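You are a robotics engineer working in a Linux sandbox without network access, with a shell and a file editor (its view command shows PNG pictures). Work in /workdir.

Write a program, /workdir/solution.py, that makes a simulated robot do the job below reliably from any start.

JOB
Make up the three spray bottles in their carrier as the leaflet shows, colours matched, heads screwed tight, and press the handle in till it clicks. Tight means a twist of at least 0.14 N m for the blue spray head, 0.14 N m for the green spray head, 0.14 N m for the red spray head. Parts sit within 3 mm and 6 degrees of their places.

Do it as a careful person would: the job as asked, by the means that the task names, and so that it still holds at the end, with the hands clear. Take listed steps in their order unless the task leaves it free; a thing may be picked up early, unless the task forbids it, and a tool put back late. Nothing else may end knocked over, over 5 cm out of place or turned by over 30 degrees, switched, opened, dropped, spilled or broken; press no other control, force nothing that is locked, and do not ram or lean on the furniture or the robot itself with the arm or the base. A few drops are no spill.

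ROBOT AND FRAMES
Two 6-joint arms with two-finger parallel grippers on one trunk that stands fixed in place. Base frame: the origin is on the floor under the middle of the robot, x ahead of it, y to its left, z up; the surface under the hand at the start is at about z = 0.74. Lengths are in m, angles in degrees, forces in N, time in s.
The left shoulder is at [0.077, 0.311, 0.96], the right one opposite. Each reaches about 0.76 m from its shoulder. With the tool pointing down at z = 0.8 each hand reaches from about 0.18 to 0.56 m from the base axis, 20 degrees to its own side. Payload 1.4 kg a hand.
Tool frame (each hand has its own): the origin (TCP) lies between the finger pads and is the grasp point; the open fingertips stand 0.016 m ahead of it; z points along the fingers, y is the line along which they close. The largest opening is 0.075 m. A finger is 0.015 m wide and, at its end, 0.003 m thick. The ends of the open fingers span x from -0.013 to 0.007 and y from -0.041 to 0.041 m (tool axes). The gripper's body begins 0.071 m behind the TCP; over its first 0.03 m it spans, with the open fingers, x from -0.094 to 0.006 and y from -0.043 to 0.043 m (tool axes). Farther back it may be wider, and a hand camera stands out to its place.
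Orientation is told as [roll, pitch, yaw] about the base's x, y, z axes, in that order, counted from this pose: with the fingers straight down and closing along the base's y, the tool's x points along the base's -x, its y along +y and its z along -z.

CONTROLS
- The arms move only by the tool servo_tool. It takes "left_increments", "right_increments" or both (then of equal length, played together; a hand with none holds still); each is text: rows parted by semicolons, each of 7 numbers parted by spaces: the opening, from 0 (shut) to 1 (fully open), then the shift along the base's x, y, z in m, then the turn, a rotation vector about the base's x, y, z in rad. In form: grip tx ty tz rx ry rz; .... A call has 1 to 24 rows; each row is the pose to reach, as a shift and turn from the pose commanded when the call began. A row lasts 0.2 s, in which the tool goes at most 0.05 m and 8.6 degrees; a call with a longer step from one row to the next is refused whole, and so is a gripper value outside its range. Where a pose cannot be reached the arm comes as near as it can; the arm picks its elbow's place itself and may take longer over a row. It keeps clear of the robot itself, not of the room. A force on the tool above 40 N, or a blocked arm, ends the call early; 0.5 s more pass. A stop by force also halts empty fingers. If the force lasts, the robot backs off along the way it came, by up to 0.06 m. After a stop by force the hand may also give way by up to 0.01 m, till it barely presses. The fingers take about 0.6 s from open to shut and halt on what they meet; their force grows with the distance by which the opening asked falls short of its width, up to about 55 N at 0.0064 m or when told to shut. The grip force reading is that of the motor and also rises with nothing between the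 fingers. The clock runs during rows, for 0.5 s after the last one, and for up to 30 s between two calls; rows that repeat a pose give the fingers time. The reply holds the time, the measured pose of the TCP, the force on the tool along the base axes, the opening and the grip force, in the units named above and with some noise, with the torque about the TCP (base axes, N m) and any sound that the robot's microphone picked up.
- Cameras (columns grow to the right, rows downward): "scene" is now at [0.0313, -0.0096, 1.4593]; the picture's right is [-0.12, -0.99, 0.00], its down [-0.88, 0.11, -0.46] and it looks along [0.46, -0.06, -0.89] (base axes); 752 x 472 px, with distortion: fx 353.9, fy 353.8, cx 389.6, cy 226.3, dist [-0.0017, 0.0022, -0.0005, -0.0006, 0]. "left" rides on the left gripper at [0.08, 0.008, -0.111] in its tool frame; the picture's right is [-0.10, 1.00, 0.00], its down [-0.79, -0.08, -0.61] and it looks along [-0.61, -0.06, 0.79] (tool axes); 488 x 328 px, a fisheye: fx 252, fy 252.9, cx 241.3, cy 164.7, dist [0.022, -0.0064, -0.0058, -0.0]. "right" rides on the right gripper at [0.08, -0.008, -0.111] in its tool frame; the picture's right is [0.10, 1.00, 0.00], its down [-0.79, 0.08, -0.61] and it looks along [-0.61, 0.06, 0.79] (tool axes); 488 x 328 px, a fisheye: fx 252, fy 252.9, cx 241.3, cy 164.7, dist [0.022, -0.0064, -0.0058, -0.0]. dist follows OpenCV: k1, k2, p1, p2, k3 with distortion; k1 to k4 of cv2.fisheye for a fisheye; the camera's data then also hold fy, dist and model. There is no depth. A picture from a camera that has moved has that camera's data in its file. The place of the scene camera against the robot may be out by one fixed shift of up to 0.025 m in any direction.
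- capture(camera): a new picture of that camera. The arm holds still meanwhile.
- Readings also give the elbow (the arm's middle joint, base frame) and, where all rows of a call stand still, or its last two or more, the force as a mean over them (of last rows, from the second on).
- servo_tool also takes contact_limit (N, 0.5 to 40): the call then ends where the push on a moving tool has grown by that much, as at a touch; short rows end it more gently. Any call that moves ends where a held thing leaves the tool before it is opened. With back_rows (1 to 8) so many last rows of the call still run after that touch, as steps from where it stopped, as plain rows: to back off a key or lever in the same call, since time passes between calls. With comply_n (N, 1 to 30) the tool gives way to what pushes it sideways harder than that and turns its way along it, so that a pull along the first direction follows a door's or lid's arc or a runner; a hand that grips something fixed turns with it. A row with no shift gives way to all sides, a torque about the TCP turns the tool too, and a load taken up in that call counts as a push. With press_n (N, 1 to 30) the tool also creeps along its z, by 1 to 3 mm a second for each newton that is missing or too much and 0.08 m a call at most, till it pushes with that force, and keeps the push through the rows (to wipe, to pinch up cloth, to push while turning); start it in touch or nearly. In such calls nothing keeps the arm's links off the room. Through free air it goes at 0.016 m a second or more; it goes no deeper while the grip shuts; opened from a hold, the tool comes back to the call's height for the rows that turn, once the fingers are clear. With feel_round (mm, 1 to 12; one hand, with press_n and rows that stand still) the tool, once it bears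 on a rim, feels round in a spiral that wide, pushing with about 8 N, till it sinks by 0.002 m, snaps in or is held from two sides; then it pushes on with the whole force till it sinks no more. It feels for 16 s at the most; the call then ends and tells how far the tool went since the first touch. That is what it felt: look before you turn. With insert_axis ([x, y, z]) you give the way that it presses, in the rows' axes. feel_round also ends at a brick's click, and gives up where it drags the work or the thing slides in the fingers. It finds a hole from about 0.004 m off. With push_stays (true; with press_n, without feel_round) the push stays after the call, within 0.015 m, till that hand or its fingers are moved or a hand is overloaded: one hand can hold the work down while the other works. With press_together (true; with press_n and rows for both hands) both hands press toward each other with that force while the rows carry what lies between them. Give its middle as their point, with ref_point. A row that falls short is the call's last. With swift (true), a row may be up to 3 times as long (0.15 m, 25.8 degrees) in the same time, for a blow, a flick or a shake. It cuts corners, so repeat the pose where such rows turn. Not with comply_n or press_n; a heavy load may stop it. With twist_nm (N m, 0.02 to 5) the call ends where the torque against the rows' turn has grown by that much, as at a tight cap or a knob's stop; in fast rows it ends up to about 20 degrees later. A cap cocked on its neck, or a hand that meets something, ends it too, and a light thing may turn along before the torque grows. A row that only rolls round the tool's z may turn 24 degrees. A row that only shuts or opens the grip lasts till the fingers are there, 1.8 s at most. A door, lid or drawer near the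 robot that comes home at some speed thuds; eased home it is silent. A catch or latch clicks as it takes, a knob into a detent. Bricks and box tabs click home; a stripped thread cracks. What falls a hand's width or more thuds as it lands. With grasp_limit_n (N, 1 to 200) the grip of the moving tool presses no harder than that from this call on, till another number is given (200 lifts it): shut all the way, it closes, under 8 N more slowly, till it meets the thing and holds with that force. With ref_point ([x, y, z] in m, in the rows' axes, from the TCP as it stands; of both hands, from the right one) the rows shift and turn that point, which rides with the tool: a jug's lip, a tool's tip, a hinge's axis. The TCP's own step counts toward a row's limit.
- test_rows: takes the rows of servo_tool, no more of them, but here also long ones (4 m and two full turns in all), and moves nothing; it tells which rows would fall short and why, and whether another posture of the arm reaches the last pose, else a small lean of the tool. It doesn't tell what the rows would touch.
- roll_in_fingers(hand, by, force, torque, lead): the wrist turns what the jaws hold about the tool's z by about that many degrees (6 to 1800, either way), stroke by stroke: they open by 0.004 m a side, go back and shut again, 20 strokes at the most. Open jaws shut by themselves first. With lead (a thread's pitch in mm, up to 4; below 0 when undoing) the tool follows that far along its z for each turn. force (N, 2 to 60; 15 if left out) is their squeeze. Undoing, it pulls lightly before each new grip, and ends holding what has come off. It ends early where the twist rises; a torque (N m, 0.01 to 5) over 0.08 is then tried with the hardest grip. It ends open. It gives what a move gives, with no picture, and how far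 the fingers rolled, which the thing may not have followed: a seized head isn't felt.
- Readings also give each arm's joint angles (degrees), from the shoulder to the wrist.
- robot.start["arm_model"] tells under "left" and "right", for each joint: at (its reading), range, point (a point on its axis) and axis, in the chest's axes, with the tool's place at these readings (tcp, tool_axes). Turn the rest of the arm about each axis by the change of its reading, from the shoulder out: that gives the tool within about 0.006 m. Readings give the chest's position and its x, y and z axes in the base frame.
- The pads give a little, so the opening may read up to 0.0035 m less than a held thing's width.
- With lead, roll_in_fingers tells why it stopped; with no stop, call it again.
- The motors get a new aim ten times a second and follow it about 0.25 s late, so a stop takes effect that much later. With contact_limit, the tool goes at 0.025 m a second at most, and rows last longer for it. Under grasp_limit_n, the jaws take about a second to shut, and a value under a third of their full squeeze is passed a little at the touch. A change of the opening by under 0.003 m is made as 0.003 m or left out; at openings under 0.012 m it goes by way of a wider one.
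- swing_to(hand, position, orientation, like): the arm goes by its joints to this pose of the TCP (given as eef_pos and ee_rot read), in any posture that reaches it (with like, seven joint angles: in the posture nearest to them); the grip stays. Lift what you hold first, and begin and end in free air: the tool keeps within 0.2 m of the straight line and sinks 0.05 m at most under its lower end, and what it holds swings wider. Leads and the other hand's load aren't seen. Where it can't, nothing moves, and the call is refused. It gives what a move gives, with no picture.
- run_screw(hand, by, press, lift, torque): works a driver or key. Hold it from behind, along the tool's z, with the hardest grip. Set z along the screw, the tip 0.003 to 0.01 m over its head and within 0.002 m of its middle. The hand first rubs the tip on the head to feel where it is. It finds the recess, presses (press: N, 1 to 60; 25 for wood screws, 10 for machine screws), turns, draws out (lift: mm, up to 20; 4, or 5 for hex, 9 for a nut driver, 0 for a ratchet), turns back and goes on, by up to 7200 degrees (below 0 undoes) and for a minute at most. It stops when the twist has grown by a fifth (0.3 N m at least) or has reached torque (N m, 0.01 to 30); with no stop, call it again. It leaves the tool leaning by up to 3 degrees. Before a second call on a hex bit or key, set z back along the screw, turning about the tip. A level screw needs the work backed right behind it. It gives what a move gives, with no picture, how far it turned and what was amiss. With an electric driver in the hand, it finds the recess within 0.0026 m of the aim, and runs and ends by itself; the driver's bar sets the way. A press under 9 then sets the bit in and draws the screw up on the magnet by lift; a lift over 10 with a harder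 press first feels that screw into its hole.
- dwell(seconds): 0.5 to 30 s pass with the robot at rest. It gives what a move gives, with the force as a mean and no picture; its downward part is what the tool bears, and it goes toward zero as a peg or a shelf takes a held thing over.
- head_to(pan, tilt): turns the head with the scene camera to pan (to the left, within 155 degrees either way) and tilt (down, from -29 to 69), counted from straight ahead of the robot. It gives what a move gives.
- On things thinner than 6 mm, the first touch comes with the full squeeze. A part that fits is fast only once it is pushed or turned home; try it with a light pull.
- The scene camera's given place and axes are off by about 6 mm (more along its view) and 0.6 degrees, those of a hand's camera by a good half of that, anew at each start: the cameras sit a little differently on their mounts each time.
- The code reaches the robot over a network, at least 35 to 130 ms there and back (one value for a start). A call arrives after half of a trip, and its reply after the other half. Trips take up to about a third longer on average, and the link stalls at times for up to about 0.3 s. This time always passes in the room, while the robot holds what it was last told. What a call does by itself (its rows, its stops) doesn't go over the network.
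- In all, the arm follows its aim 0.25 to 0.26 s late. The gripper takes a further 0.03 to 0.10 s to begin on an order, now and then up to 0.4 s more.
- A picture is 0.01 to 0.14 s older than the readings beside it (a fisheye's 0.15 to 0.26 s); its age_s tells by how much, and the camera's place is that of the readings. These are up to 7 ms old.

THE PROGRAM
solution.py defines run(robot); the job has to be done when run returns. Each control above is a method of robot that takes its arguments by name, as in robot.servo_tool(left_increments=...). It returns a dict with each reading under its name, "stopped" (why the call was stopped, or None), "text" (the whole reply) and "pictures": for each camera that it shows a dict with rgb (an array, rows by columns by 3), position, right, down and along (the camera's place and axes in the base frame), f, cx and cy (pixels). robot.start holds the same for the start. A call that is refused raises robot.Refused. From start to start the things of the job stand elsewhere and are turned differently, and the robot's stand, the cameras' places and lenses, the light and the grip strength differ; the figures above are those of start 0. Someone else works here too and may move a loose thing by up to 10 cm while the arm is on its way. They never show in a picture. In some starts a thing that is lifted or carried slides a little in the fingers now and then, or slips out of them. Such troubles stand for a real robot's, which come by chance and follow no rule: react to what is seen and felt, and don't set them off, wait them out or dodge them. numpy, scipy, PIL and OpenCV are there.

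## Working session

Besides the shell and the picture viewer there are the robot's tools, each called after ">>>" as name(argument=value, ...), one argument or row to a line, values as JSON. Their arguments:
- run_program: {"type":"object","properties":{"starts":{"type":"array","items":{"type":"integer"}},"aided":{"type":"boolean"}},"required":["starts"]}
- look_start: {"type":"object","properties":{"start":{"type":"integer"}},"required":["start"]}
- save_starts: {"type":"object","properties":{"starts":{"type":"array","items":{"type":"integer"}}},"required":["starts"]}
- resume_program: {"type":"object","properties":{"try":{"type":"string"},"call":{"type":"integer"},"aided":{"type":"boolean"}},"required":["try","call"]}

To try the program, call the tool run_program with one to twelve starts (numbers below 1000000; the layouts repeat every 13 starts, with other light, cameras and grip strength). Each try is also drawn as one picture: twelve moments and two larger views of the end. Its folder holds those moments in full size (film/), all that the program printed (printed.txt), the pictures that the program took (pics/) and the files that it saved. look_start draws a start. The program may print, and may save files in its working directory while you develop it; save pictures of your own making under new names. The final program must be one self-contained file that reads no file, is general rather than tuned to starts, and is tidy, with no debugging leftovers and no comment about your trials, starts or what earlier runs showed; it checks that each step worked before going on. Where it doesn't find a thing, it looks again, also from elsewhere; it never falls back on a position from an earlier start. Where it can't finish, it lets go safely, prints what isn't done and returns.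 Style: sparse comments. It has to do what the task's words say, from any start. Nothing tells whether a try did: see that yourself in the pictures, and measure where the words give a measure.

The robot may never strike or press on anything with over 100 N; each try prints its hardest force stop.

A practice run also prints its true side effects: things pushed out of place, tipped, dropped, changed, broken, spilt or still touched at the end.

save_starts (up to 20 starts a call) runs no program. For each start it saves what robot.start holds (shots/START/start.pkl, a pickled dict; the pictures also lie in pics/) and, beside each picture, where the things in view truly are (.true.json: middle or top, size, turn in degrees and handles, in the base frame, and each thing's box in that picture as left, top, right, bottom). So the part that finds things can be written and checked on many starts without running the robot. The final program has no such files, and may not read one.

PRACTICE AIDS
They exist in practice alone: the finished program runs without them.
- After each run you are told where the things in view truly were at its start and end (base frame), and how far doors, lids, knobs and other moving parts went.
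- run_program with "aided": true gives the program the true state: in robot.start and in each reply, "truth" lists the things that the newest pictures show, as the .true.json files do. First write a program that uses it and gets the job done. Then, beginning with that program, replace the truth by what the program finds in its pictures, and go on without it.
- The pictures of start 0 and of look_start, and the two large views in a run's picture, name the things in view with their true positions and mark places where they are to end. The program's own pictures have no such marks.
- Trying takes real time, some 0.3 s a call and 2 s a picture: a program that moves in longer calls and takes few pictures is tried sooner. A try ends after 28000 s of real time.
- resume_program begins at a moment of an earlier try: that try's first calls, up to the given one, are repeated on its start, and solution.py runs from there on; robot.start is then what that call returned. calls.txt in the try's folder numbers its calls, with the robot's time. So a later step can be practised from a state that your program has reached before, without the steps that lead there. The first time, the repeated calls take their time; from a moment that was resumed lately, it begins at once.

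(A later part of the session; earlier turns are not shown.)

>>> run_program(
  starts=[115,128,123,124,125,130,131,132,146,147,165,140],
)

```text
start 115: the program ran to its end; ended at 1870 s after 850 calls; force stops 0; side effects: none; picture: runs/058_start115/film.png
truly, at the start (base frame, m): bottle carrier middle [0.462, -0.06, 0.769], turned -90.0 degrees; blue spray bottle middle [0.392, 0.201, 0.815], turned -172.0 degrees; blue neck ring middle [0.332, 0.277, 0.754], turned 6.0 degrees; dip tube middle [0.572, 0.25, 0.822], turned -90.0 degrees; green spray bottle middle [0.477, 0.248, 0.815], turned -119.0 degrees; green neck ring middle [0.372, 0.072, 0.754], turned -89.0 degrees; dip tube middle [0.572, 0.19, 0.822], turned -90.0 degrees; red spray bottle middle [0.457, 0.11, 0.815], turned 0.0 degrees; red neck ring middle [0.539, 0.322, 0.754], turned 166.0 degrees; dip tube middle [0.572, 0.13, 0.822], turned -90.0 degrees; blue spray head middle [0.51, -0.437, 0.763], turned 140.0 degrees; green spray head middle [0.454, -0.199, 0.765], turned 71.0 degrees; red spray head middle [0.341, -0.337, 0.764], turned 24.0 degrees; carrying handle middle [0.567, -0.28, 0.864], turned -90.0 degrees; brown carton right bottom flap middle [0.384, 0.62, 0.744], turned to -0.0 degrees (shut 90.0, open 0.0); drying rack middle [0.422, -0.315, 0.759], turned -90.0 degrees
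truly, at the end (base frame, m): bottle carrier middle [0.462, -0.06, 0.769], turned -90.0 degrees; blue spray bottle middle [0.52, -0.059, 0.82], turned 31.0 degrees; blue neck ring middle [0.52, -0.059, 0.864], turned -62.0 degrees; green spray bottle middle [0.433, -0.009, 0.82], turned 152.0 degrees; green neck ring middle [0.434, -0.008, 0.864], turned -116.0 degrees; red spray bottle middle [0.432, -0.11, 0.82], turned 112.0 degrees; red neck ring middle [0.433, -0.11, 0.864], turned -54.0 degrees; blue spray head middle [0.531, -0.059, 0.905], turned -178.0 degrees; green spray head middle [0.427, 0.001, 0.905], turned -58.0 degrees; red spray head middle [0.427, -0.12, 0.905], turned 61.0 degrees; carrying handle middle [0.462, -0.06, 0.87], turned -90.0 degrees; brown carton right bottom flap middle [0.384, 0.62, 0.744], turned to -0.0 degrees (shut 90.0, open 0.0); brown carton back bottom flap middle [0.38, 0.655, 0.751], turned to 0.0 degrees (shut 90.0, open 0.0); drying rack middle [0.422, -0.315, 0.759], turned -90.0 degrees; brown carton right wall middle [0.469, 0.62, 0.744], turned to 2.0 degrees (shut 90.0, open 0.0); brown carton back wall middle [0.469, 0.655, 0.751], turned to 178.0 degrees (shut 90.0, open 0.0)
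truly, parts that move: brown carton right bottom flap turns from 90 (shut) to 0 (open) degrees: -0 at the start, -0 to -0 on the way, -0 at the end; brown carton back bottom flap turns from 90 (shut) to 0 (open) degrees: 0 at the start, 0 to 0 on the way, 0 at the end; brown carton right wall turns from 90 (shut) to 0 (open) degrees: 2 at the start, 2 to 2 on the way, 2 at the end; brown carton back wall turns from 90 (shut) to 0 (open) degrees: 178 at the start, 178 to 178 on the way, 178 at the end
Done.

start 128: the program ran to its end; ended at 1991 s after 916 calls; force stops 0; side effects: none; picture: runs/058_start128/film.png
truly, at the start (base frame, m): bottle carrier middle [0.462, -0.06, 0.769], turned -90.0 degrees; blue spray bottle middle [0.392, 0.201, 0.815], turned -172.0 degrees; blue neck ring middle [0.332, 0.277, 0.754], turned 6.0 degrees; dip tube middle [0.572, 0.25, 0.822], turned -90.0 degrees; green spray bottle middle [0.477, 0.248, 0.815], turned -119.0 degrees; green neck ring middle [0.372, 0.072, 0.754], turned -89.0 degrees; dip tube middle [0.572, 0.19, 0.822], turned -90.0 degrees; red spray bottle middle [0.457, 0.11, 0.815], turned 0.0 degrees; red neck ring middle [0.539, 0.322, 0.754], turned 166.0 degrees; dip tube middle [0.572, 0.13, 0.822], turned -90.0 degrees; blue spray head middle [0.51, -0.437, 0.763], turned 140.0 degrees; green spray head middle [0.454, -0.199, 0.765], turned 71.0 degrees; red spray head middle [0.341, -0.337, 0.764], turned 24.0 degrees; carrying handle middle [0.567, -0.28, 0.864], turned -90.0 degrees; brown carton right bottom flap middle [0.384, 0.62, 0.744], turned to -0.0 degrees (shut 90.0, open 0.0); drying rack middle [0.422, -0.315, 0.759], turned -90.0 degrees
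truly, at the end (base frame, m): bottle carrier middle [0.462, -0.06, 0.769], turned -90.0 degrees; blue spray bottle middle [0.521, -0.059, 0.82], turned 33.0 degrees; blue neck ring middle [0.521, -0.06, 0.864], turned -64.0 degrees; green spray bottle middle [0.433, -0.009, 0.82], turned 147.0 degrees; green neck ring middle [0.433, -0.009, 0.864], turned 169.0 degrees; red spray bottle middle [0.433, -0.109, 0.82], turned 8.0 degrees; red neck ring middle [0.433, -0.109, 0.864], turned -153.0 degrees; blue spray head middle [0.532, -0.059, 0.905], turned -179.0 degrees; green spray head middle [0.427, 0.001, 0.905], turned -59.0 degrees; red spray head middle [0.428, -0.119, 0.905], turned 60.0 degrees; carrying handle middle [0.462, -0.06, 0.87], turned -90.0 degrees; brown carton right bottom flap middle [0.384, 0.62, 0.744], turned to -0.0 degrees (shut 90.0, open 0.0); brown carton back bottom flap middle [0.38, 0.655, 0.751], turned to 0.0 degrees (shut 90.0, open 0.0); drying rack middle [0.422, -0.315, 0.759], turned -90.0 degrees; brown carton right wall middle [0.469, 0.62, 0.744], turned to 2.0 degrees (shut 90.0, open 0.0); brown carton back wall middle [0.469, 0.655, 0.751], turned to 178.0 degrees (shut 90.0, open 0.0)
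truly, parts that move: brown carton right bottom flap turns from 90 (shut) to 0 (open) degrees: -0 at the start, -0 to -0 on the way, -0 at the end; brown carton back bottom flap turns from 90 (shut) to 0 (open) degrees: 0 at the start, 0 to 0 on the way, 0 at the end; brown carton right wall turns from 90 (shut) to 0 (open) degrees: 2 at the start, 2 to 2 on the way, 2 at the end; brown carton back wall turns from 90 (shut) to 0 (open) degrees: 178 at the start, 178 to 178 on the way, 178 at the end
Done.

start 123: the program ran to its end; ended at 1811 s after 856 calls; force stops 0; side effects: none; picture: runs/058_start123/film.png
truly, at the start (base frame, m): bottle carrier middle [0.404, -0.124, 0.769], turned 154.0 degrees; blue spray bottle middle [0.443, 0.102, 0.815], turned -30.0 degrees; blue neck ring middle [0.341, 0.208, 0.754], turned 91.0 degrees; dip tube middle [0.574, 0.177, 0.822], turned -92.0 degrees; green spray bottle middle [0.448, 0.338, 0.766], turned -3.0 degrees; green neck ring middle [0.371, 0.053, 0.754], turned -92.0 degrees; dip tube middle [0.572, 0.117, 0.822], turned -92.0 degrees; red spray bottle middle [0.585, -0.099, 0.815], turned 11.0 degrees; red neck ring middle [0.347, 0.118, 0.754], turned -103.0 degrees; dip tube middle [0.571, 0.057, 0.822], turned -92.0 degrees; blue spray head middle [0.41, -0.494, 0.768], turned -17.0 degrees; green spray head middle [0.48, -0.482, 0.763], turned -102.0 degrees; red spray head middle [0.392, -0.348, 0.773], turned 150.0 degrees; carrying handle middle [0.554, -0.352, 0.864], turned -92.0 degrees; tube stand middle [0.572, 0.118, 0.771], turned -92.0 degrees; drying rack middle [0.408, -0.383, 0.759], turned -92.0 degrees
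truly, at the end (base frame, m): bottle carrier middle [0.404, -0.124, 0.769], turned 154.0 degrees; blue spray bottle middle [0.378, -0.176, 0.82], turned -140.0 degrees; blue neck ring middle [0.378, -0.176, 0.864], turned -16.0 degrees; green spray bottle middle [0.461, -0.12, 0.82], turned 104.0 degrees; green neck ring middle [0.462, -0.12, 0.864], turned -18.0 degrees; red spray bottle middle [0.371, -0.077, 0.82], turned -74.0 degrees; red neck ring middle [0.37, -0.077, 0.864], turned -138.0 degrees; blue spray head middle [0.373, -0.186, 0.905], turned 64.0 degrees; green spray head middle [0.472, -0.119, 0.905], turned -175.0 degrees; red spray head middle [0.365, -0.068, 0.905], turned -54.0 degrees; carrying handle middle [0.404, -0.124, 0.87], turned -26.0 degrees; brown carton right bottom flap middle [0.334, 0.57, 0.744], turned to -0.0 degrees (shut 90.0, open 0.0); brown carton back bottom flap middle [0.33, 0.605, 0.751], turned to 0.0 degrees (shut 90.0, open 0.0); drying rack middle [0.408, -0.383, 0.759], turned -92.0 degrees; brown carton right wall middle [0.419, 0.57, 0.744], turned to 2.0 degrees (shut 90.0, open 0.0); brown carton back wall middle [0.419, 0.605, 0.751], turned to 178.0 degrees (shut 90.0, open 0.0)
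truly, parts that move: brown carton right bottom flap turns from 90 (shut) to 0 (open) degrees: -0 at the start, -0 to -0 on the way, -0 at the end; brown carton back bottom flap turns from 90 (shut) to 0 (open) degrees: 0 at the start, 0 to 0 on the way, 0 at the end; brown carton right wall turns from 90 (shut) to 0 (open) degrees: 2 at the start, 2 to 2 on the way, 2 at the end; brown carton back wall turns from 90 (shut) to 0 (open) degrees: 178 at the start, 178 to 178 on the way, 178 at the end
Done.

start 124: the program ran to its end; ended at 1816 s after 866 calls; force stops 0; side effects: none; picture: runs/058_start124/film.png
truly, at the start (base frame, m): bottle carrier middle [0.468, -0.198, 0.769], turned 94.0 degrees; blue spray bottle middle [0.377, -0.021, 0.815], turned 164.0 degrees; blue neck ring middle [0.495, 0.151, 0.754], turned 142.0 degrees; dip tube middle [0.525, 0.085, 0.822], turned -90.0 degrees; green spray bottle middle [0.361, 0.259, 0.766], turned -177.0 degrees; green neck ring middle [0.307, -0.234, 0.754], turned -114.0 degrees; dip tube middle [0.525, 0.025, 0.822], turned -90.0 degrees; red spray bottle middle [0.285, 0.153, 0.815], turned -75.0 degrees; red neck ring middle [0.273, 0.03, 0.754], turned -50.0 degrees; dip tube middle [0.525, -0.035, 0.822], turned -90.0 degrees; blue spray head middle [0.307, -0.391, 0.763], turned -145.0 degrees; green spray head middle [0.389, -0.386, 0.774], turned 83.0 degrees; red spray head middle [0.392, -0.516, 0.772], turned 90.0 degrees; carrying handle middle [0.522, -0.444, 0.864], turned -90.0 degrees; tube stand middle [0.525, 0.026, 0.771], turned -90.0 degrees; beige work board middle [0.526, -0.224, 0.744], turned -90.0 degrees
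truly, at the end (base frame, m): bottle carrier middle [0.468, -0.198, 0.769], turned 94.0 degrees; blue spray bottle middle [0.411, -0.202, 0.82], turned -69.0 degrees; blue neck ring middle [0.41, -0.203, 0.864], turned -66.0 degrees; green spray bottle middle [0.501, -0.246, 0.82], turned -115.0 degrees; green neck ring middle [0.501, -0.246, 0.864], turned 139.0 degrees; red spray bottle middle [0.494, -0.146, 0.82], turned 142.0 degrees; red neck ring middle [0.494, -0.146, 0.864], turned -147.0 degrees; blue spray head middle [0.4, -0.203, 0.905], turned 4.0 degrees; green spray head middle [0.507, -0.255, 0.905], turned 124.0 degrees; red spray head middle [0.499, -0.136, 0.905], turned -116.0 degrees; carrying handle middle [0.468, -0.198, 0.87], turned -87.0 degrees; brown carton back bottom flap middle [0.33, 0.505, 0.751], turned to 0.0 degrees (shut 90.0, open 0.0); brown carton right bottom flap middle [0.334, 0.47, 0.744], turned to -0.0 degrees (shut 90.0, open 0.0); drying rack middle [0.377, -0.48, 0.759], turned -90.0 degrees; brown carton back wall middle [0.419, 0.505, 0.751], turned to 178.0 degrees (shut 90.0, open 0.0); brown carton front bottom flap middle [0.33, 0.655, 0.742], turned to 0.0 degrees (shut 90.0, open 0.0)
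truly, parts that move: brown carton back bottom flap turns from 90 (shut) to 0 (open) degrees: 0 at the start, 0 to 0 on the way, 0 at the end; brown carton right bottom flap turns from 90 (shut) to 0 (open) degrees: -0 at the start, -0 to -0 on the way, -0 at the end; brown carton right wall turns from 90 (shut) to 0 (open) degrees: 2 at the start, 2 to 2 on the way, 2 at the end; brown carton back wall turns from 90 (shut) to 0 (open) degrees: 178 at the start, 178 to 178 on the way, 178 at the end; brown carton front bottom flap turns from 90 (shut) to 0 (open) degrees: 0 at the start, 0 to 0 on the way, 0 at the end
Trying again: the right arm has no free way.
Done.

start 125: the program ran to its end; ended at 2008 s after 958 calls; force stops 0; side effects: none; picture: runs/058_start125/film.png
truly, at the start (base frame, m): bottle carrier middle [0.462, -0.16, 0.769], turned -90.0 degrees; blue spray bottle middle [0.474, 0.085, 0.815], turned -75.0 degrees; blue neck ring middle [0.384, 0.185, 0.754], turned -60.0 degrees; dip tube middle [0.572, 0.15, 0.822], turned -90.0 degrees; green spray bottle middle [0.492, 0.169, 0.815], turned -124.0 degrees; green neck ring middle [0.328, -0.075, 0.754], turned -178.0 degrees; dip tube middle [0.572, 0.09, 0.822], turned -90.0 degrees; red spray bottle middle [0.457, 0.01, 0.815], turned 0.0 degrees; red neck ring middle [0.325, 0.088, 0.754], turned -178.0 degrees; dip tube middle [0.572, 0.03, 0.822], turned -90.0 degrees; blue spray head middle [0.356, -0.566, 0.758], turned -34.0 degrees; green spray head middle [0.377, -0.346, 0.767], turned 106.0 degrees; red spray head middle [0.522, -0.492, 0.763], turned 13.0 degrees; carrying handle middle [0.567, -0.38, 0.864], turned -90.0 degrees; brown carton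 right bottom flap middle [0.384, 0.52, 0.744], turned to -0.0 degrees (shut 90.0, open 0.0); brown carton back bottom flap middle [0.38, 0.555, 0.751], turned to 0.0 degrees (shut 90.0, open 0.0)
truly, at the end (base frame, m): bottle carrier middle [0.462, -0.16, 0.769], turned -90.0 degrees; blue spray bottle middle [0.52, -0.161, 0.82], turned 141.0 degrees; blue neck ring middle [0.52, -0.161, 0.864], turned 175.0 degrees; green spray bottle middle [0.433, -0.109, 0.82], turned 118.0 degrees; green neck ring middle [0.432, -0.108, 0.864], turned 63.0 degrees; red spray bottle middle [0.433, -0.211, 0.82], turned 52.0 degrees; red neck ring middle [0.433, -0.211, 0.864], turned -150.0 degrees; blue spray head middle [0.531, -0.161, 0.905], turned -179.0 degrees; green spray head middle [0.427, -0.1, 0.905], turned -60.0 degrees; red spray head middle [0.427, -0.221, 0.905], turned 60.0 degrees; carrying handle middle [0.462, -0.16, 0.87], turned -89.0 degrees; brown carton back bottom flap middle [0.38, 0.555, 0.751], turned to 0.0 degrees (shut 90.0, open 0.0); brown carton right bottom flap middle [0.384, 0.52, 0.744], turned to -0.0 degrees (shut 90.0, open 0.0); drying rack middle [0.422, -0.415, 0.759], turned -90.0 degrees; brown carton right wall middle [0.469, 0.52, 0.744], turned to 2.0 degrees (shut 90.0, open 0.0); brown carton back wall middle [0.469, 0.555, 0.751], turned to 178.0 degrees (shut 90.0, open 0.0)
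truly, parts that move: brown carton right bottom flap turns from 90 (shut) to 0 (open) degrees: -0 at the start, -0 to -0 on the way, -0 at the end; brown carton back bottom flap turns from 90 (shut) to 0 (open) degrees: 0 at the start, 0 to 0 on the way, 0 at the end; brown carton back wall turns from 90 (shut) to 0 (open) degrees: 178 at the start, 178 to 178 on the way, 178 at the end; brown carton right wall turns from 90 (shut) to 0 (open) degrees: 2 at the start, 2 to 2 on the way, 2 at the end
Trying again: the blue bottle is not where it was.
Done.

start 130: the program ran to its end; ended at 1726 s after 798 calls; force stops 0; side effects: none; picture: runs/058_start130/film.png
truly, at the start (base frame, m): bottle carrier middle [0.358, -0.072, 0.769], turned -1.0 degrees; blue spray bottle middle [0.436, 0.234, 0.815], turned 29.0 degrees; blue neck ring middle [0.386, 0.336, 0.752], turned -22.0 degrees; dip tube middle [0.522, 0.25, 0.823], turned -90.0 degrees; green spray bottle middle [0.462, 0.326, 0.815], turned 34.0 degrees; green neck ring middle [0.623, 0.241, 0.754], turned 153.0 degrees; dip tube middle [0.522, 0.19, 0.822], turned -90.0 degrees; red spray bottle middle [0.437, 0.11, 0.815], turned -91.0 degrees; red neck ring middle [0.322, 0.192, 0.754], turned -90.0 degrees; dip tube middle [0.522, 0.13, 0.822], turned -90.0 degrees; blue spray head middle [0.333, -0.5, 0.754], turned 170.0 degrees; green spray head middle [0.517, 0.005, 0.763], turned 120.0 degrees; red spray head middle [0.434, -0.447, 0.763], turned -98.0 degrees; carrying handle middle [0.517, -0.28, 0.864], turned -90.0 degrees; drying rack middle [0.372, -0.315, 0.759], turned -90.0 degrees; brown carton right bottom flap middle [0.334, 0.62, 0.744], turned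 to -0.0 degrees (shut 90.0, open 0.0)
truly, at the end (base frame, m): bottle carrier middle [0.358, -0.072, 0.769], turned -1.0 degrees; blue spray bottle middle [0.36, -0.013, 0.82], turned 161.0 degrees; blue neck ring middle [0.359, -0.013, 0.864], turned 24.0 degrees; green spray bottle middle [0.308, -0.099, 0.82], turned -111.0 degrees; green neck ring middle [0.308, -0.099, 0.864], turned -25.0 degrees; red spray bottle middle [0.408, -0.102, 0.82], turned -9.0 degrees; red neck ring middle [0.408, -0.103, 0.864], turned 86.0 degrees; blue spray head middle [0.36, -0.002, 0.905], turned -92.0 degrees; green spray head middle [0.298, -0.104, 0.905], turned 29.0 degrees; red spray head middle [0.418, -0.108, 0.905], turned 149.0 degrees; carrying handle middle [0.358, -0.072, 0.87], turned -1.0 degrees; brown carton right bottom flap middle [0.334, 0.62, 0.744], turned to -0.0 degrees (shut 90.0, open 0.0); brown carton back bottom flap middle [0.33, 0.655, 0.751], turned to 0.0 degrees (shut 90.0, open 0.0); drying rack middle [0.372, -0.315, 0.759], turned -90.0 degrees; brown carton right wall middle [0.419, 0.62, 0.744], turned to 2.0 degrees (shut 90.0, open 0.0); brown carton back wall middle [0.419, 0.655, 0.751], turned to 178.0 degrees (shut 90.0, open 0.0)
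truly, parts that move: brown carton right bottom flap turns from 90 (shut) to 0 (open) degrees: -0 at the start, -0 to -0 on the way, -0 at the end; brown carton back bottom flap turns from 90 (shut) to 0 (open) degrees: 0 at the start, 0 to 0 on the way, 0 at the end; brown carton right wall turns from 90 (shut) to 0 (open) degrees: 2 at the start, 2 to 2 on the way, 2 at the end; brown carton back wall turns from 90 (shut) to 0 (open) degrees: 178 at the start, 178 to 178 on the way, 178 at the end
Trying again: the red head has turned in the fingers.
Done.

start 131: the program ran to its end; ended at 1926 s after 889 calls; force stops 0; side effects: none; picture: runs/058_start131/film.png
truly, at the start (base frame, m): bottle carrier middle [0.413, -0.015, 0.769], turned 11.0 degrees; blue spray bottle middle [0.402, 0.227, 0.815], turned -111.0 degrees; blue neck ring middle [0.349, 0.368, 0.753], turned 149.0 degrees; dip tube middle [0.581, 0.281, 0.822], turned -90.0 degrees; green spray bottle middle [0.507, 0.35, 0.815], turned -136.0 degrees; green neck ring middle [0.329, 0.179, 0.754], turned -89.0 degrees; dip tube middle [0.581, 0.221, 0.822], turned -90.0 degrees; red spray bottle middle [0.465, 0.142, 0.815], turned 0.0 degrees; red neck ring middle [0.383, 0.301, 0.754], turned -92.0 degrees; dip tube middle [0.58, 0.161, 0.822], turned -90.0 degrees; blue spray head middle [0.411, -0.404, 0.766], turned -91.0 degrees; green spray head middle [0.469, -0.178, 0.766], turned 49.0 degrees; red spray head middle [0.506, -0.368, 0.763], turned -111.0 degrees; carrying handle middle [0.573, -0.248, 0.864], turned -90.0 degrees; drying rack middle [0.428, -0.283, 0.759], turned -90.0 degrees; brown carton right bottom flap middle [0.384, 0.67, 0.744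], turned to -0.0 degrees (shut 90.0, open 0.0)
truly, at the end (base frame, m): bottle carrier middle [0.404, -0.009, 0.769], turned 4.0 degrees; blue spray bottle middle [0.399, 0.049, 0.82], turned -133.0 degrees; blue neck ring middle [0.399, 0.05, 0.864], turned 50.0 degrees; green spray bottle middle [0.356, -0.042, 0.82], turned -55.0 degrees; green neck ring middle [0.356, -0.042, 0.864], turned 47.0 degrees; red spray bottle middle [0.457, -0.034, 0.82], turned 101.0 degrees; red neck ring middle [0.458, -0.034, 0.864], turned -66.0 degrees; blue spray head middle [0.398, 0.06, 0.905], turned -85.0 degrees; green spray head middle [0.347, -0.048, 0.905], turned 38.0 degrees; red spray head middle [0.467, -0.039, 0.905], turned 155.0 degrees; carrying handle middle [0.404, -0.009, 0.87], turned -176.0 degrees; brown carton right bottom flap middle [0.384, 0.67, 0.744], turned to -0.0 degrees (shut 90.0, open 0.0); brown carton back bottom flap middle [0.38, 0.705, 0.751], turned to 0.0 degrees (shut 90.0, open 0.0); drying rack middle [0.428, -0.283, 0.759], turned -90.0 degrees; brown carton right wall middle [0.469, 0.67, 0.744], turned to 2.0 degrees (shut 90.0, open 0.0)
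truly, parts that move: brown carton right bottom flap turns from 90 (shut) to 0 (open) degrees: -0 at the start, -0 to -0 on the way, -0 at the end; brown carton back bottom flap turns from 90 (shut) to 0 (open) degrees: 0 at the start, 0 to 0 on the way, 0 at the end; brown carton right wall turns from 90 (shut) to 0 (open) degrees: 2 at the start, 2 to 2 on the way, 2 at the end
Trying again: the right arm is held up.
Trying again: the right arm is held up.
Trying again: the right arm is held up.
Done.

start 132: the program ran to its end; ended at 1816 s after 835 calls; force stops 0; side effects: none; picture: runs/058_start132/film.png
truly, at the start (base frame, m): bottle carrier middle [0.394, 0.008, 0.769], turned -88.0 degrees; blue spray bottle middle [0.336, 0.415, 0.815], turned 97.0 degrees; blue neck ring middle [0.333, 0.314, 0.754], turned -27.0 degrees; dip tube middle [0.527, 0.339, 0.823], turned -90.0 degrees; green spray bottle middle [0.613, 0.348, 0.815], turned 100.0 degrees; green neck ring middle [0.346, 0.241, 0.754], turned 35.0 degrees; dip tube middle [0.528, 0.279, 0.822], turned -90.0 degrees; red spray bottle middle [0.439, 0.161, 0.815], turned -44.0 degrees; red neck ring middle [0.466, 0.429, 0.752], turned -109.0 degrees; dip tube middle [0.528, 0.219, 0.822], turned -90.0 degrees; blue spray head middle [0.416, -0.274, 0.768], turned 86.0 degrees; green spray head middle [0.37, -0.152, 0.791], turned 0.0 degrees; red spray head middle [0.353, -0.373, 0.761], turned -45.0 degrees; carrying handle middle [0.526, -0.191, 0.864], turned -90.0 degrees; drying rack middle [0.381, -0.227, 0.759], turned -90.0 degrees; brown carton right bottom flap middle [0.334, 0.72, 0.744], turned to -0.0 degrees (shut 90.0, open 0.0)
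truly, at the end (base frame, m): bottle carrier middle [0.394, 0.008, 0.769], turned -88.0 degrees; blue spray bottle middle [0.451, 0.01, 0.82], turned -72.0 degrees; blue neck ring middle [0.452, 0.01, 0.864], turned -103.0 degrees; green spray bottle middle [0.364, 0.057, 0.82], turned -90.0 degrees; green neck ring middle [0.363, 0.057, 0.864], turned -74.0 degrees; red spray bottle middle [0.366, -0.042, 0.82], turned 120.0 degrees; red neck ring middle [0.366, -0.042, 0.864], turned -57.0 degrees; blue spray head middle [0.462, 0.011, 0.905], turned -178.0 degrees; green spray head middle [0.358, 0.067, 0.905], turned -58.0 degrees; red spray head middle [0.361, -0.052, 0.905], turned 62.0 degrees; carrying handle middle [0.394, 0.008, 0.87], turned -88.0 degrees; brown carton right bottom flap middle [0.334, 0.72, 0.744], turned to -0.0 degrees (shut 90.0, open 0.0); brown carton back bottom flap middle [0.33, 0.755, 0.751], turned to 0.0 degrees (shut 90.0, open 0.0); storage label middle [0.567, 0.525, 0.815], turned -90.0 degrees; drying rack middle [0.381, -0.227, 0.759], turned -90.0 degrees; brown carton right wall middle [0.419, 0.72, 0.744], turned to 2.0 degrees (shut 90.0, open 0.0)
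truly, parts that move: brown carton right bottom flap turns from 90 (shut) to 0 (open) degrees: -0 at the start, -0 to -0 on the way, -0 at the end; brown carton back bottom flap turns from 90 (shut) to 0 (open) degrees: 0 at the start, 0 to 0 on the way, 0 at the end; brown carton right wall turns from 90 (shut) to 0 (open) degrees: 2 at the start, 2 to 2 on the way, 2 at the end
Trying again: the dip tube 1 is not where it was.
Done.

start 146: the program ran to its end; ended at 1959 s after 889 calls; force stops 0; side effects: none; picture: runs/058_start146/film.png
truly, at the start (base frame, m): bottle carrier middle [0.439, 0.004, 0.769], turned 98.0 degrees; blue spray bottle middle [0.407, 0.243, 0.815], turned 0.0 degrees; blue neck ring middle [0.322, 0.314, 0.754], turned -90.0 degrees; dip tube middle [0.522, 0.3, 0.822], turned -90.0 degrees; green spray bottle middle [0.381, 0.467, 0.765], turned -3.0 degrees; green neck ring middle [0.595, 0.276, 0.754], turned -167.0 degrees; dip tube middle [0.522, 0.24, 0.822], turned -90.0 degrees; red spray bottle middle [0.432, 0.47, 0.765], turned 177.0 degrees; red neck ring middle [0.322, 0.242, 0.754], turned -90.0 degrees; dip tube middle [0.522, 0.18, 0.822], turned -90.0 degrees; blue spray head middle [0.4, -0.417, 0.759], turned -118.0 degrees; green spray head middle [0.401, -0.217, 0.768], turned -47.0 degrees; red spray head middle [0.529, -0.346, 0.763], turned 94.0 degrees; carrying handle middle [0.517, -0.23, 0.864], turned -90.0 degrees; drying rack middle [0.372, -0.265, 0.759], turned -90.0 degrees; brown carton right bottom flap middle [0.334, 0.67, 0.744], turned to -0.0 degrees (shut 90.0, open 0.0)
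truly, at the end (base frame, m): bottle carrier middle [0.439, 0.004, 0.769], turned 98.0 degrees; blue spray bottle middle [0.382, -0.004, 0.82], turned 82.0 degrees; blue neck ring middle [0.382, -0.004, 0.864], turned -50.0 degrees; green spray bottle middle [0.475, -0.042, 0.82], turned -109.0 degrees; green neck ring middle [0.475, -0.042, 0.864], turned 107.0 degrees; red spray bottle middle [0.461, 0.059, 0.82], turned -28.0 degrees; red neck ring middle [0.46, 0.06, 0.864], turned 121.0 degrees; blue spray head middle [0.372, -0.005, 0.905], turned 8.0 degrees; green spray head middle [0.482, -0.05, 0.905], turned 129.0 degrees; red spray head middle [0.465, 0.069, 0.905], turned -112.0 degrees; carrying handle middle [0.439, 0.004, 0.87], turned -83.0 degrees; brown carton right bottom flap middle [0.334, 0.67, 0.744], turned to -0.0 degrees (shut 90.0, open 0.0); brown carton back bottom flap middle [0.33, 0.705, 0.751], turned to 0.0 degrees (shut 90.0, open 0.0); drying rack middle [0.372, -0.265, 0.759], turned -90.0 degrees; brown carton right wall middle [0.419, 0.67, 0.744], turned to 2.0 degrees (shut 90.0, open 0.0); brown carton back wall middle [0.419, 0.705, 0.751], turned to 178.0 degrees (shut 90.0, open 0.0)
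truly, parts that move: brown carton right bottom flap turns from 90 (shut) to 0 (open) degrees: -0 at the start, -0 to -0 on the way, -0 at the end; brown carton back bottom flap turns from 90 (shut) to 0 (open) degrees: 0 at the start, 0 to 0 on the way, 0 at the end; brown carton right wall turns from 90 (shut) to 0 (open) degrees: 2 at the start, 2 to 2 on the way, 2 at the end; brown carton back wall turns from 90 (shut) to 0 (open) degrees: 178 at the start, 178 to 178 on the way, 178 at the end
Done.

start 147: the program ran to its end; ended at 2046 s after 902 calls; force stops 0; side effects: none; picture: runs/058_start147/film.png
truly, at the start (base frame, m): bottle carrier middle [0.558, -0.026, 0.769], turned -46.0 degrees; blue spray bottle middle [0.377, 0.151, 0.815], turned 44.0 degrees; blue neck ring middle [0.22, 0.16, 0.754], turned 14.0 degrees; dip tube middle [0.42, 0.272, 0.822], turned -46.0 degrees; green spray bottle middle [0.314, 0.277, 0.815], turned -28.0 degrees; green neck ring middle [0.405, 0.017, 0.754], turned -44.0 degrees; dip tube middle [0.462, 0.229, 0.822], turned -46.0 degrees; red spray bottle middle [0.469, 0.105, 0.815], turned -161.0 degrees; red neck ring middle [0.31, 0.034, 0.754], turned -80.0 degrees; dip tube middle [0.504, 0.186, 0.822], turned -46.0 degrees; blue spray head middle [0.702, -0.064, 0.763], turned -136.0 degrees; green spray head middle [0.597, -0.194, 0.763], turned -129.0 degrees; red spray head middle [0.665, -0.301, 0.763], turned -83.0 degrees; carrying handle middle [0.787, -0.11, 0.864], turned -46.0 degrees; tube stand middle [0.461, 0.229, 0.771], turned -46.0 degrees; storage label middle [0.313, 0.419, 0.815], turned -45.0 degrees
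truly, at the end (base frame, m): bottle carrier middle [0.405, 0.051, 0.769], turned -55.0 degrees; blue spray bottle middle [0.452, 0.083, 0.82], turned 74.0 degrees; blue neck ring middle [0.451, 0.084, 0.864], turned 44.0 degrees; green spray bottle middle [0.353, 0.075, 0.82], turned -45.0 degrees; green neck ring middle [0.352, 0.074, 0.864], turned -15.0 degrees; red spray bottle middle [0.409, -0.006, 0.82], turned -174.0 degrees; red neck ring middle [0.408, -0.006, 0.864], turned -79.0 degrees; blue spray head middle [0.461, 0.09, 0.905], turned -145.0 degrees; green spray head middle [0.343, 0.08, 0.905], turned -25.0 degrees; red spray head middle [0.41, -0.017, 0.905], turned 94.0 degrees; carrying handle middle [0.405, 0.051, 0.87], turned -56.0 degrees; storage label middle [0.313, 0.419, 0.815], turned -45.0 degrees; washing soda box middle [0.249, 0.553, 0.758], turned 48.0 degrees; label feeder middle [0.331, 0.437, 0.777], turned -45.0 degrees; brown carton right top flap middle [0.13, 0.512, 0.744], turned to -0.0 degrees (shut 90.0, open 0.0); liner box middle [0.189, 0.613, 0.76], turned 43.0 degrees
truly, parts that move: brown carton right top flap turns from 90 (shut) to 0 (open) degrees: -0 at the start, -0 to -0 on the way, -0 at the end; brown carton back top flap turns from 90 (shut) to 0 (open) degrees: 0 at the start, 0 to 0 on the way, 0 at the end; brown carton back wall turns from 90 (shut) to 0 (open) degrees: 178 at the start, 178 to 178 on the way, 178 at the end
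Done.

start 165: the program ran to its end; ended at 1833 s after 876 calls; force stops 0; side effects: none; picture: runs/058_start165/film.png
truly, at the start (base frame, m): bottle carrier middle [0.546, -0.034, 0.769], turned -45.0 degrees; blue spray bottle middle [0.38, 0.344, 0.815], turned -130.0 degrees; blue neck ring middle [0.269, 0.133, 0.754], turned -173.0 degrees; dip tube middle [0.405, 0.263, 0.822], turned -45.0 degrees; green spray bottle middle [0.293, 0.235, 0.815], turned -149.0 degrees; green neck ring middle [0.391, 0.018, 0.754], turned 12.0 degrees; dip tube middle [0.447, 0.22, 0.822], turned -45.0 degrees; red spray bottle middle [0.374, 0.125, 0.815], turned 87.0 degrees; red neck ring middle [0.43, 0.079, 0.754], turned 52.0 degrees; dip tube middle [0.489, 0.178, 0.822], turned -45.0 degrees; blue spray head middle [0.788, -0.276, 0.768], turned 51.0 degrees; green spray head middle [0.573, -0.239, 0.763], turned 117.0 degrees; red spray head middle [0.69, -0.25, 0.791], turned 45.0 degrees; carrying handle middle [0.776, -0.115, 0.864], turned -45.0 degrees; storage label middle [0.313, 0.419, 0.815], turned -45.0 degrees; label feeder middle [0.331, 0.437, 0.777], turned -45.0 degrees
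truly, at the end (base frame, m): bottle carrier middle [0.372, 0.045, 0.769], turned -64.0 degrees; blue spray bottle middle [0.424, 0.07, 0.82], turned 121.0 degrees; blue neck ring middle [0.424, 0.071, 0.864], turned 25.0 degrees; green spray bottle middle [0.324, 0.077, 0.82], turned 134.0 degrees; green neck ring middle [0.325, 0.077, 0.864], turned 0.0 degrees; red spray bottle middle [0.368, -0.013, 0.82], turned -117.0 degrees; red neck ring middle [0.368, -0.012, 0.864], turned -120.0 degrees; blue spray head middle [0.434, 0.075, 0.905], turned -153.0 degrees; green spray head middle [0.315, 0.083, 0.905], turned -34.0 degrees; red spray head middle [0.367, -0.024, 0.905], turned 86.0 degrees; carrying handle middle [0.372, 0.045, 0.87], turned -64.0 degrees; storage label middle [0.313, 0.419, 0.815], turned -45.0 degrees; washing soda box middle [0.249, 0.553, 0.758], turned 48.0 degrees; label feeder middle [0.331, 0.437, 0.777], turned -45.0 degrees; brown carton right top flap middle [0.13, 0.512, 0.744], turned to -0.0 degrees (shut 90.0, open 0.0); brown carton back top flap middle [0.108, 0.539, 0.751], turned to 0.0 degrees (shut 90.0, open 0.0)
truly, parts that move: brown carton right top flap turns from 90 (shut) to 0 (open) degrees: -0 at the start, -0 to -0 on the way, -0 at the end; brown carton back top flap turns from 90 (shut) to 0 (open) degrees: 0 at the start, 0 to 0 on the way, 0 at the end; brown carton right wall turns from 90 (shut) to 0 (open) degrees: 2 at the start, 2 to 2 on the way, 2 at the end
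Left for later: the blue head is hard to get at.
Done.

start 140: the program ran to its end; ended at 1902 s after 910 calls; force stops 0; side effects: none; picture: runs/058_start140/film.png
truly, at the start (base frame, m): bottle carrier middle [0.434, -0.149, 0.769], turned -13.0 degrees; blue spray bottle middle [0.595, 0.188, 0.815], turned -59.0 degrees; blue neck ring middle [0.592, 0.115, 0.754], turned -18.0 degrees; dip tube middle [0.512, 0.143, 0.822], turned -92.0 degrees; green spray bottle middle [0.431, 0.166, 0.815], turned -8.0 degrees; green neck ring middle [0.255, -0.022, 0.754], turned 68.0 degrees; dip tube middle [0.51, 0.083, 0.822], turned -92.0 degrees; red spray bottle middle [0.439, 0.02, 0.815], turned -173.0 degrees; red neck ring middle [0.364, 0.018, 0.754], turned 2.0 degrees; dip tube middle [0.508, 0.024, 0.822], turned -92.0 degrees; blue spray head middle [0.412, -0.513, 0.763], turned -104.0 degrees; green spray head middle [0.5, -0.475, 0.763], turned -172.0 degrees; red spray head middle [0.394, -0.393, 0.767], turned -89.0 degrees; carrying handle middle [0.489, -0.386, 0.864], turned -92.0 degrees; brown carton right bottom flap middle [0.284, 0.52, 0.744], turned to -0.0 degrees (shut 90.0, open 0.0); brown carton back bottom flap middle [0.28, 0.555, 0.751], turned to 0.0 degrees (shut 90.0, open 0.0)
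truly, at the end (base frame, m): bottle carrier middle [0.434, -0.149, 0.769], turned -14.0 degrees; blue spray bottle middle [0.447, -0.091, 0.82], turned -64.0 degrees; blue neck ring middle [0.448, -0.092, 0.864], turned 32.0 degrees; green spray bottle middle [0.378, -0.166, 0.82], turned 109.0 degrees; green neck ring middle [0.378, -0.166, 0.864], turned 135.0 degrees; red spray bottle middle [0.476, -0.189, 0.82], turned -40.0 degrees; red neck ring middle [0.477, -0.189, 0.864], turned 131.0 degrees; blue spray head middle [0.45, -0.081, 0.905], turned -103.0 degrees; green spray head middle [0.367, -0.169, 0.905], turned 16.0 degrees; red spray head middle [0.484, -0.197, 0.905], turned 137.0 degrees; carrying handle middle [0.434, -0.149, 0.87], turned -13.0 degrees; brown carton back bottom flap middle [0.28, 0.555, 0.751], turned to 0.0 degrees (shut 90.0, open 0.0); brown carton right bottom flap middle [0.284, 0.52, 0.744], turned to -0.0 degrees (shut 90.0, open 0.0); drying rack middle [0.343, -0.416, 0.759], turned -92.0 degrees; brown carton back wall middle [0.369, 0.555, 0.751], turned to 178.0 degrees (shut 90.0, open 0.0); brown carton right wall middle [0.369, 0.52, 0.744], turned to 2.0 degrees (shut 90.0, open 0.0)
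truly, parts that move: brown carton right bottom flap turns from 90 (shut) to 0 (open) degrees: -0 at the start, -0 to -0 on the way, -0 at the end; brown carton back bottom flap turns from 90 (shut) to 0 (open) degrees: 0 at the start, 0 to 0 on the way, 0 at the end; brown carton right wall turns from 90 (shut) to 0 (open) degrees: 2 at the start, 2 to 2 on the way, 2 at the end; brown carton back wall turns from 90 (shut) to 0 (open) degrees: 178 at the start, 178 to 178 on the way, 178 at the end
Done.
```

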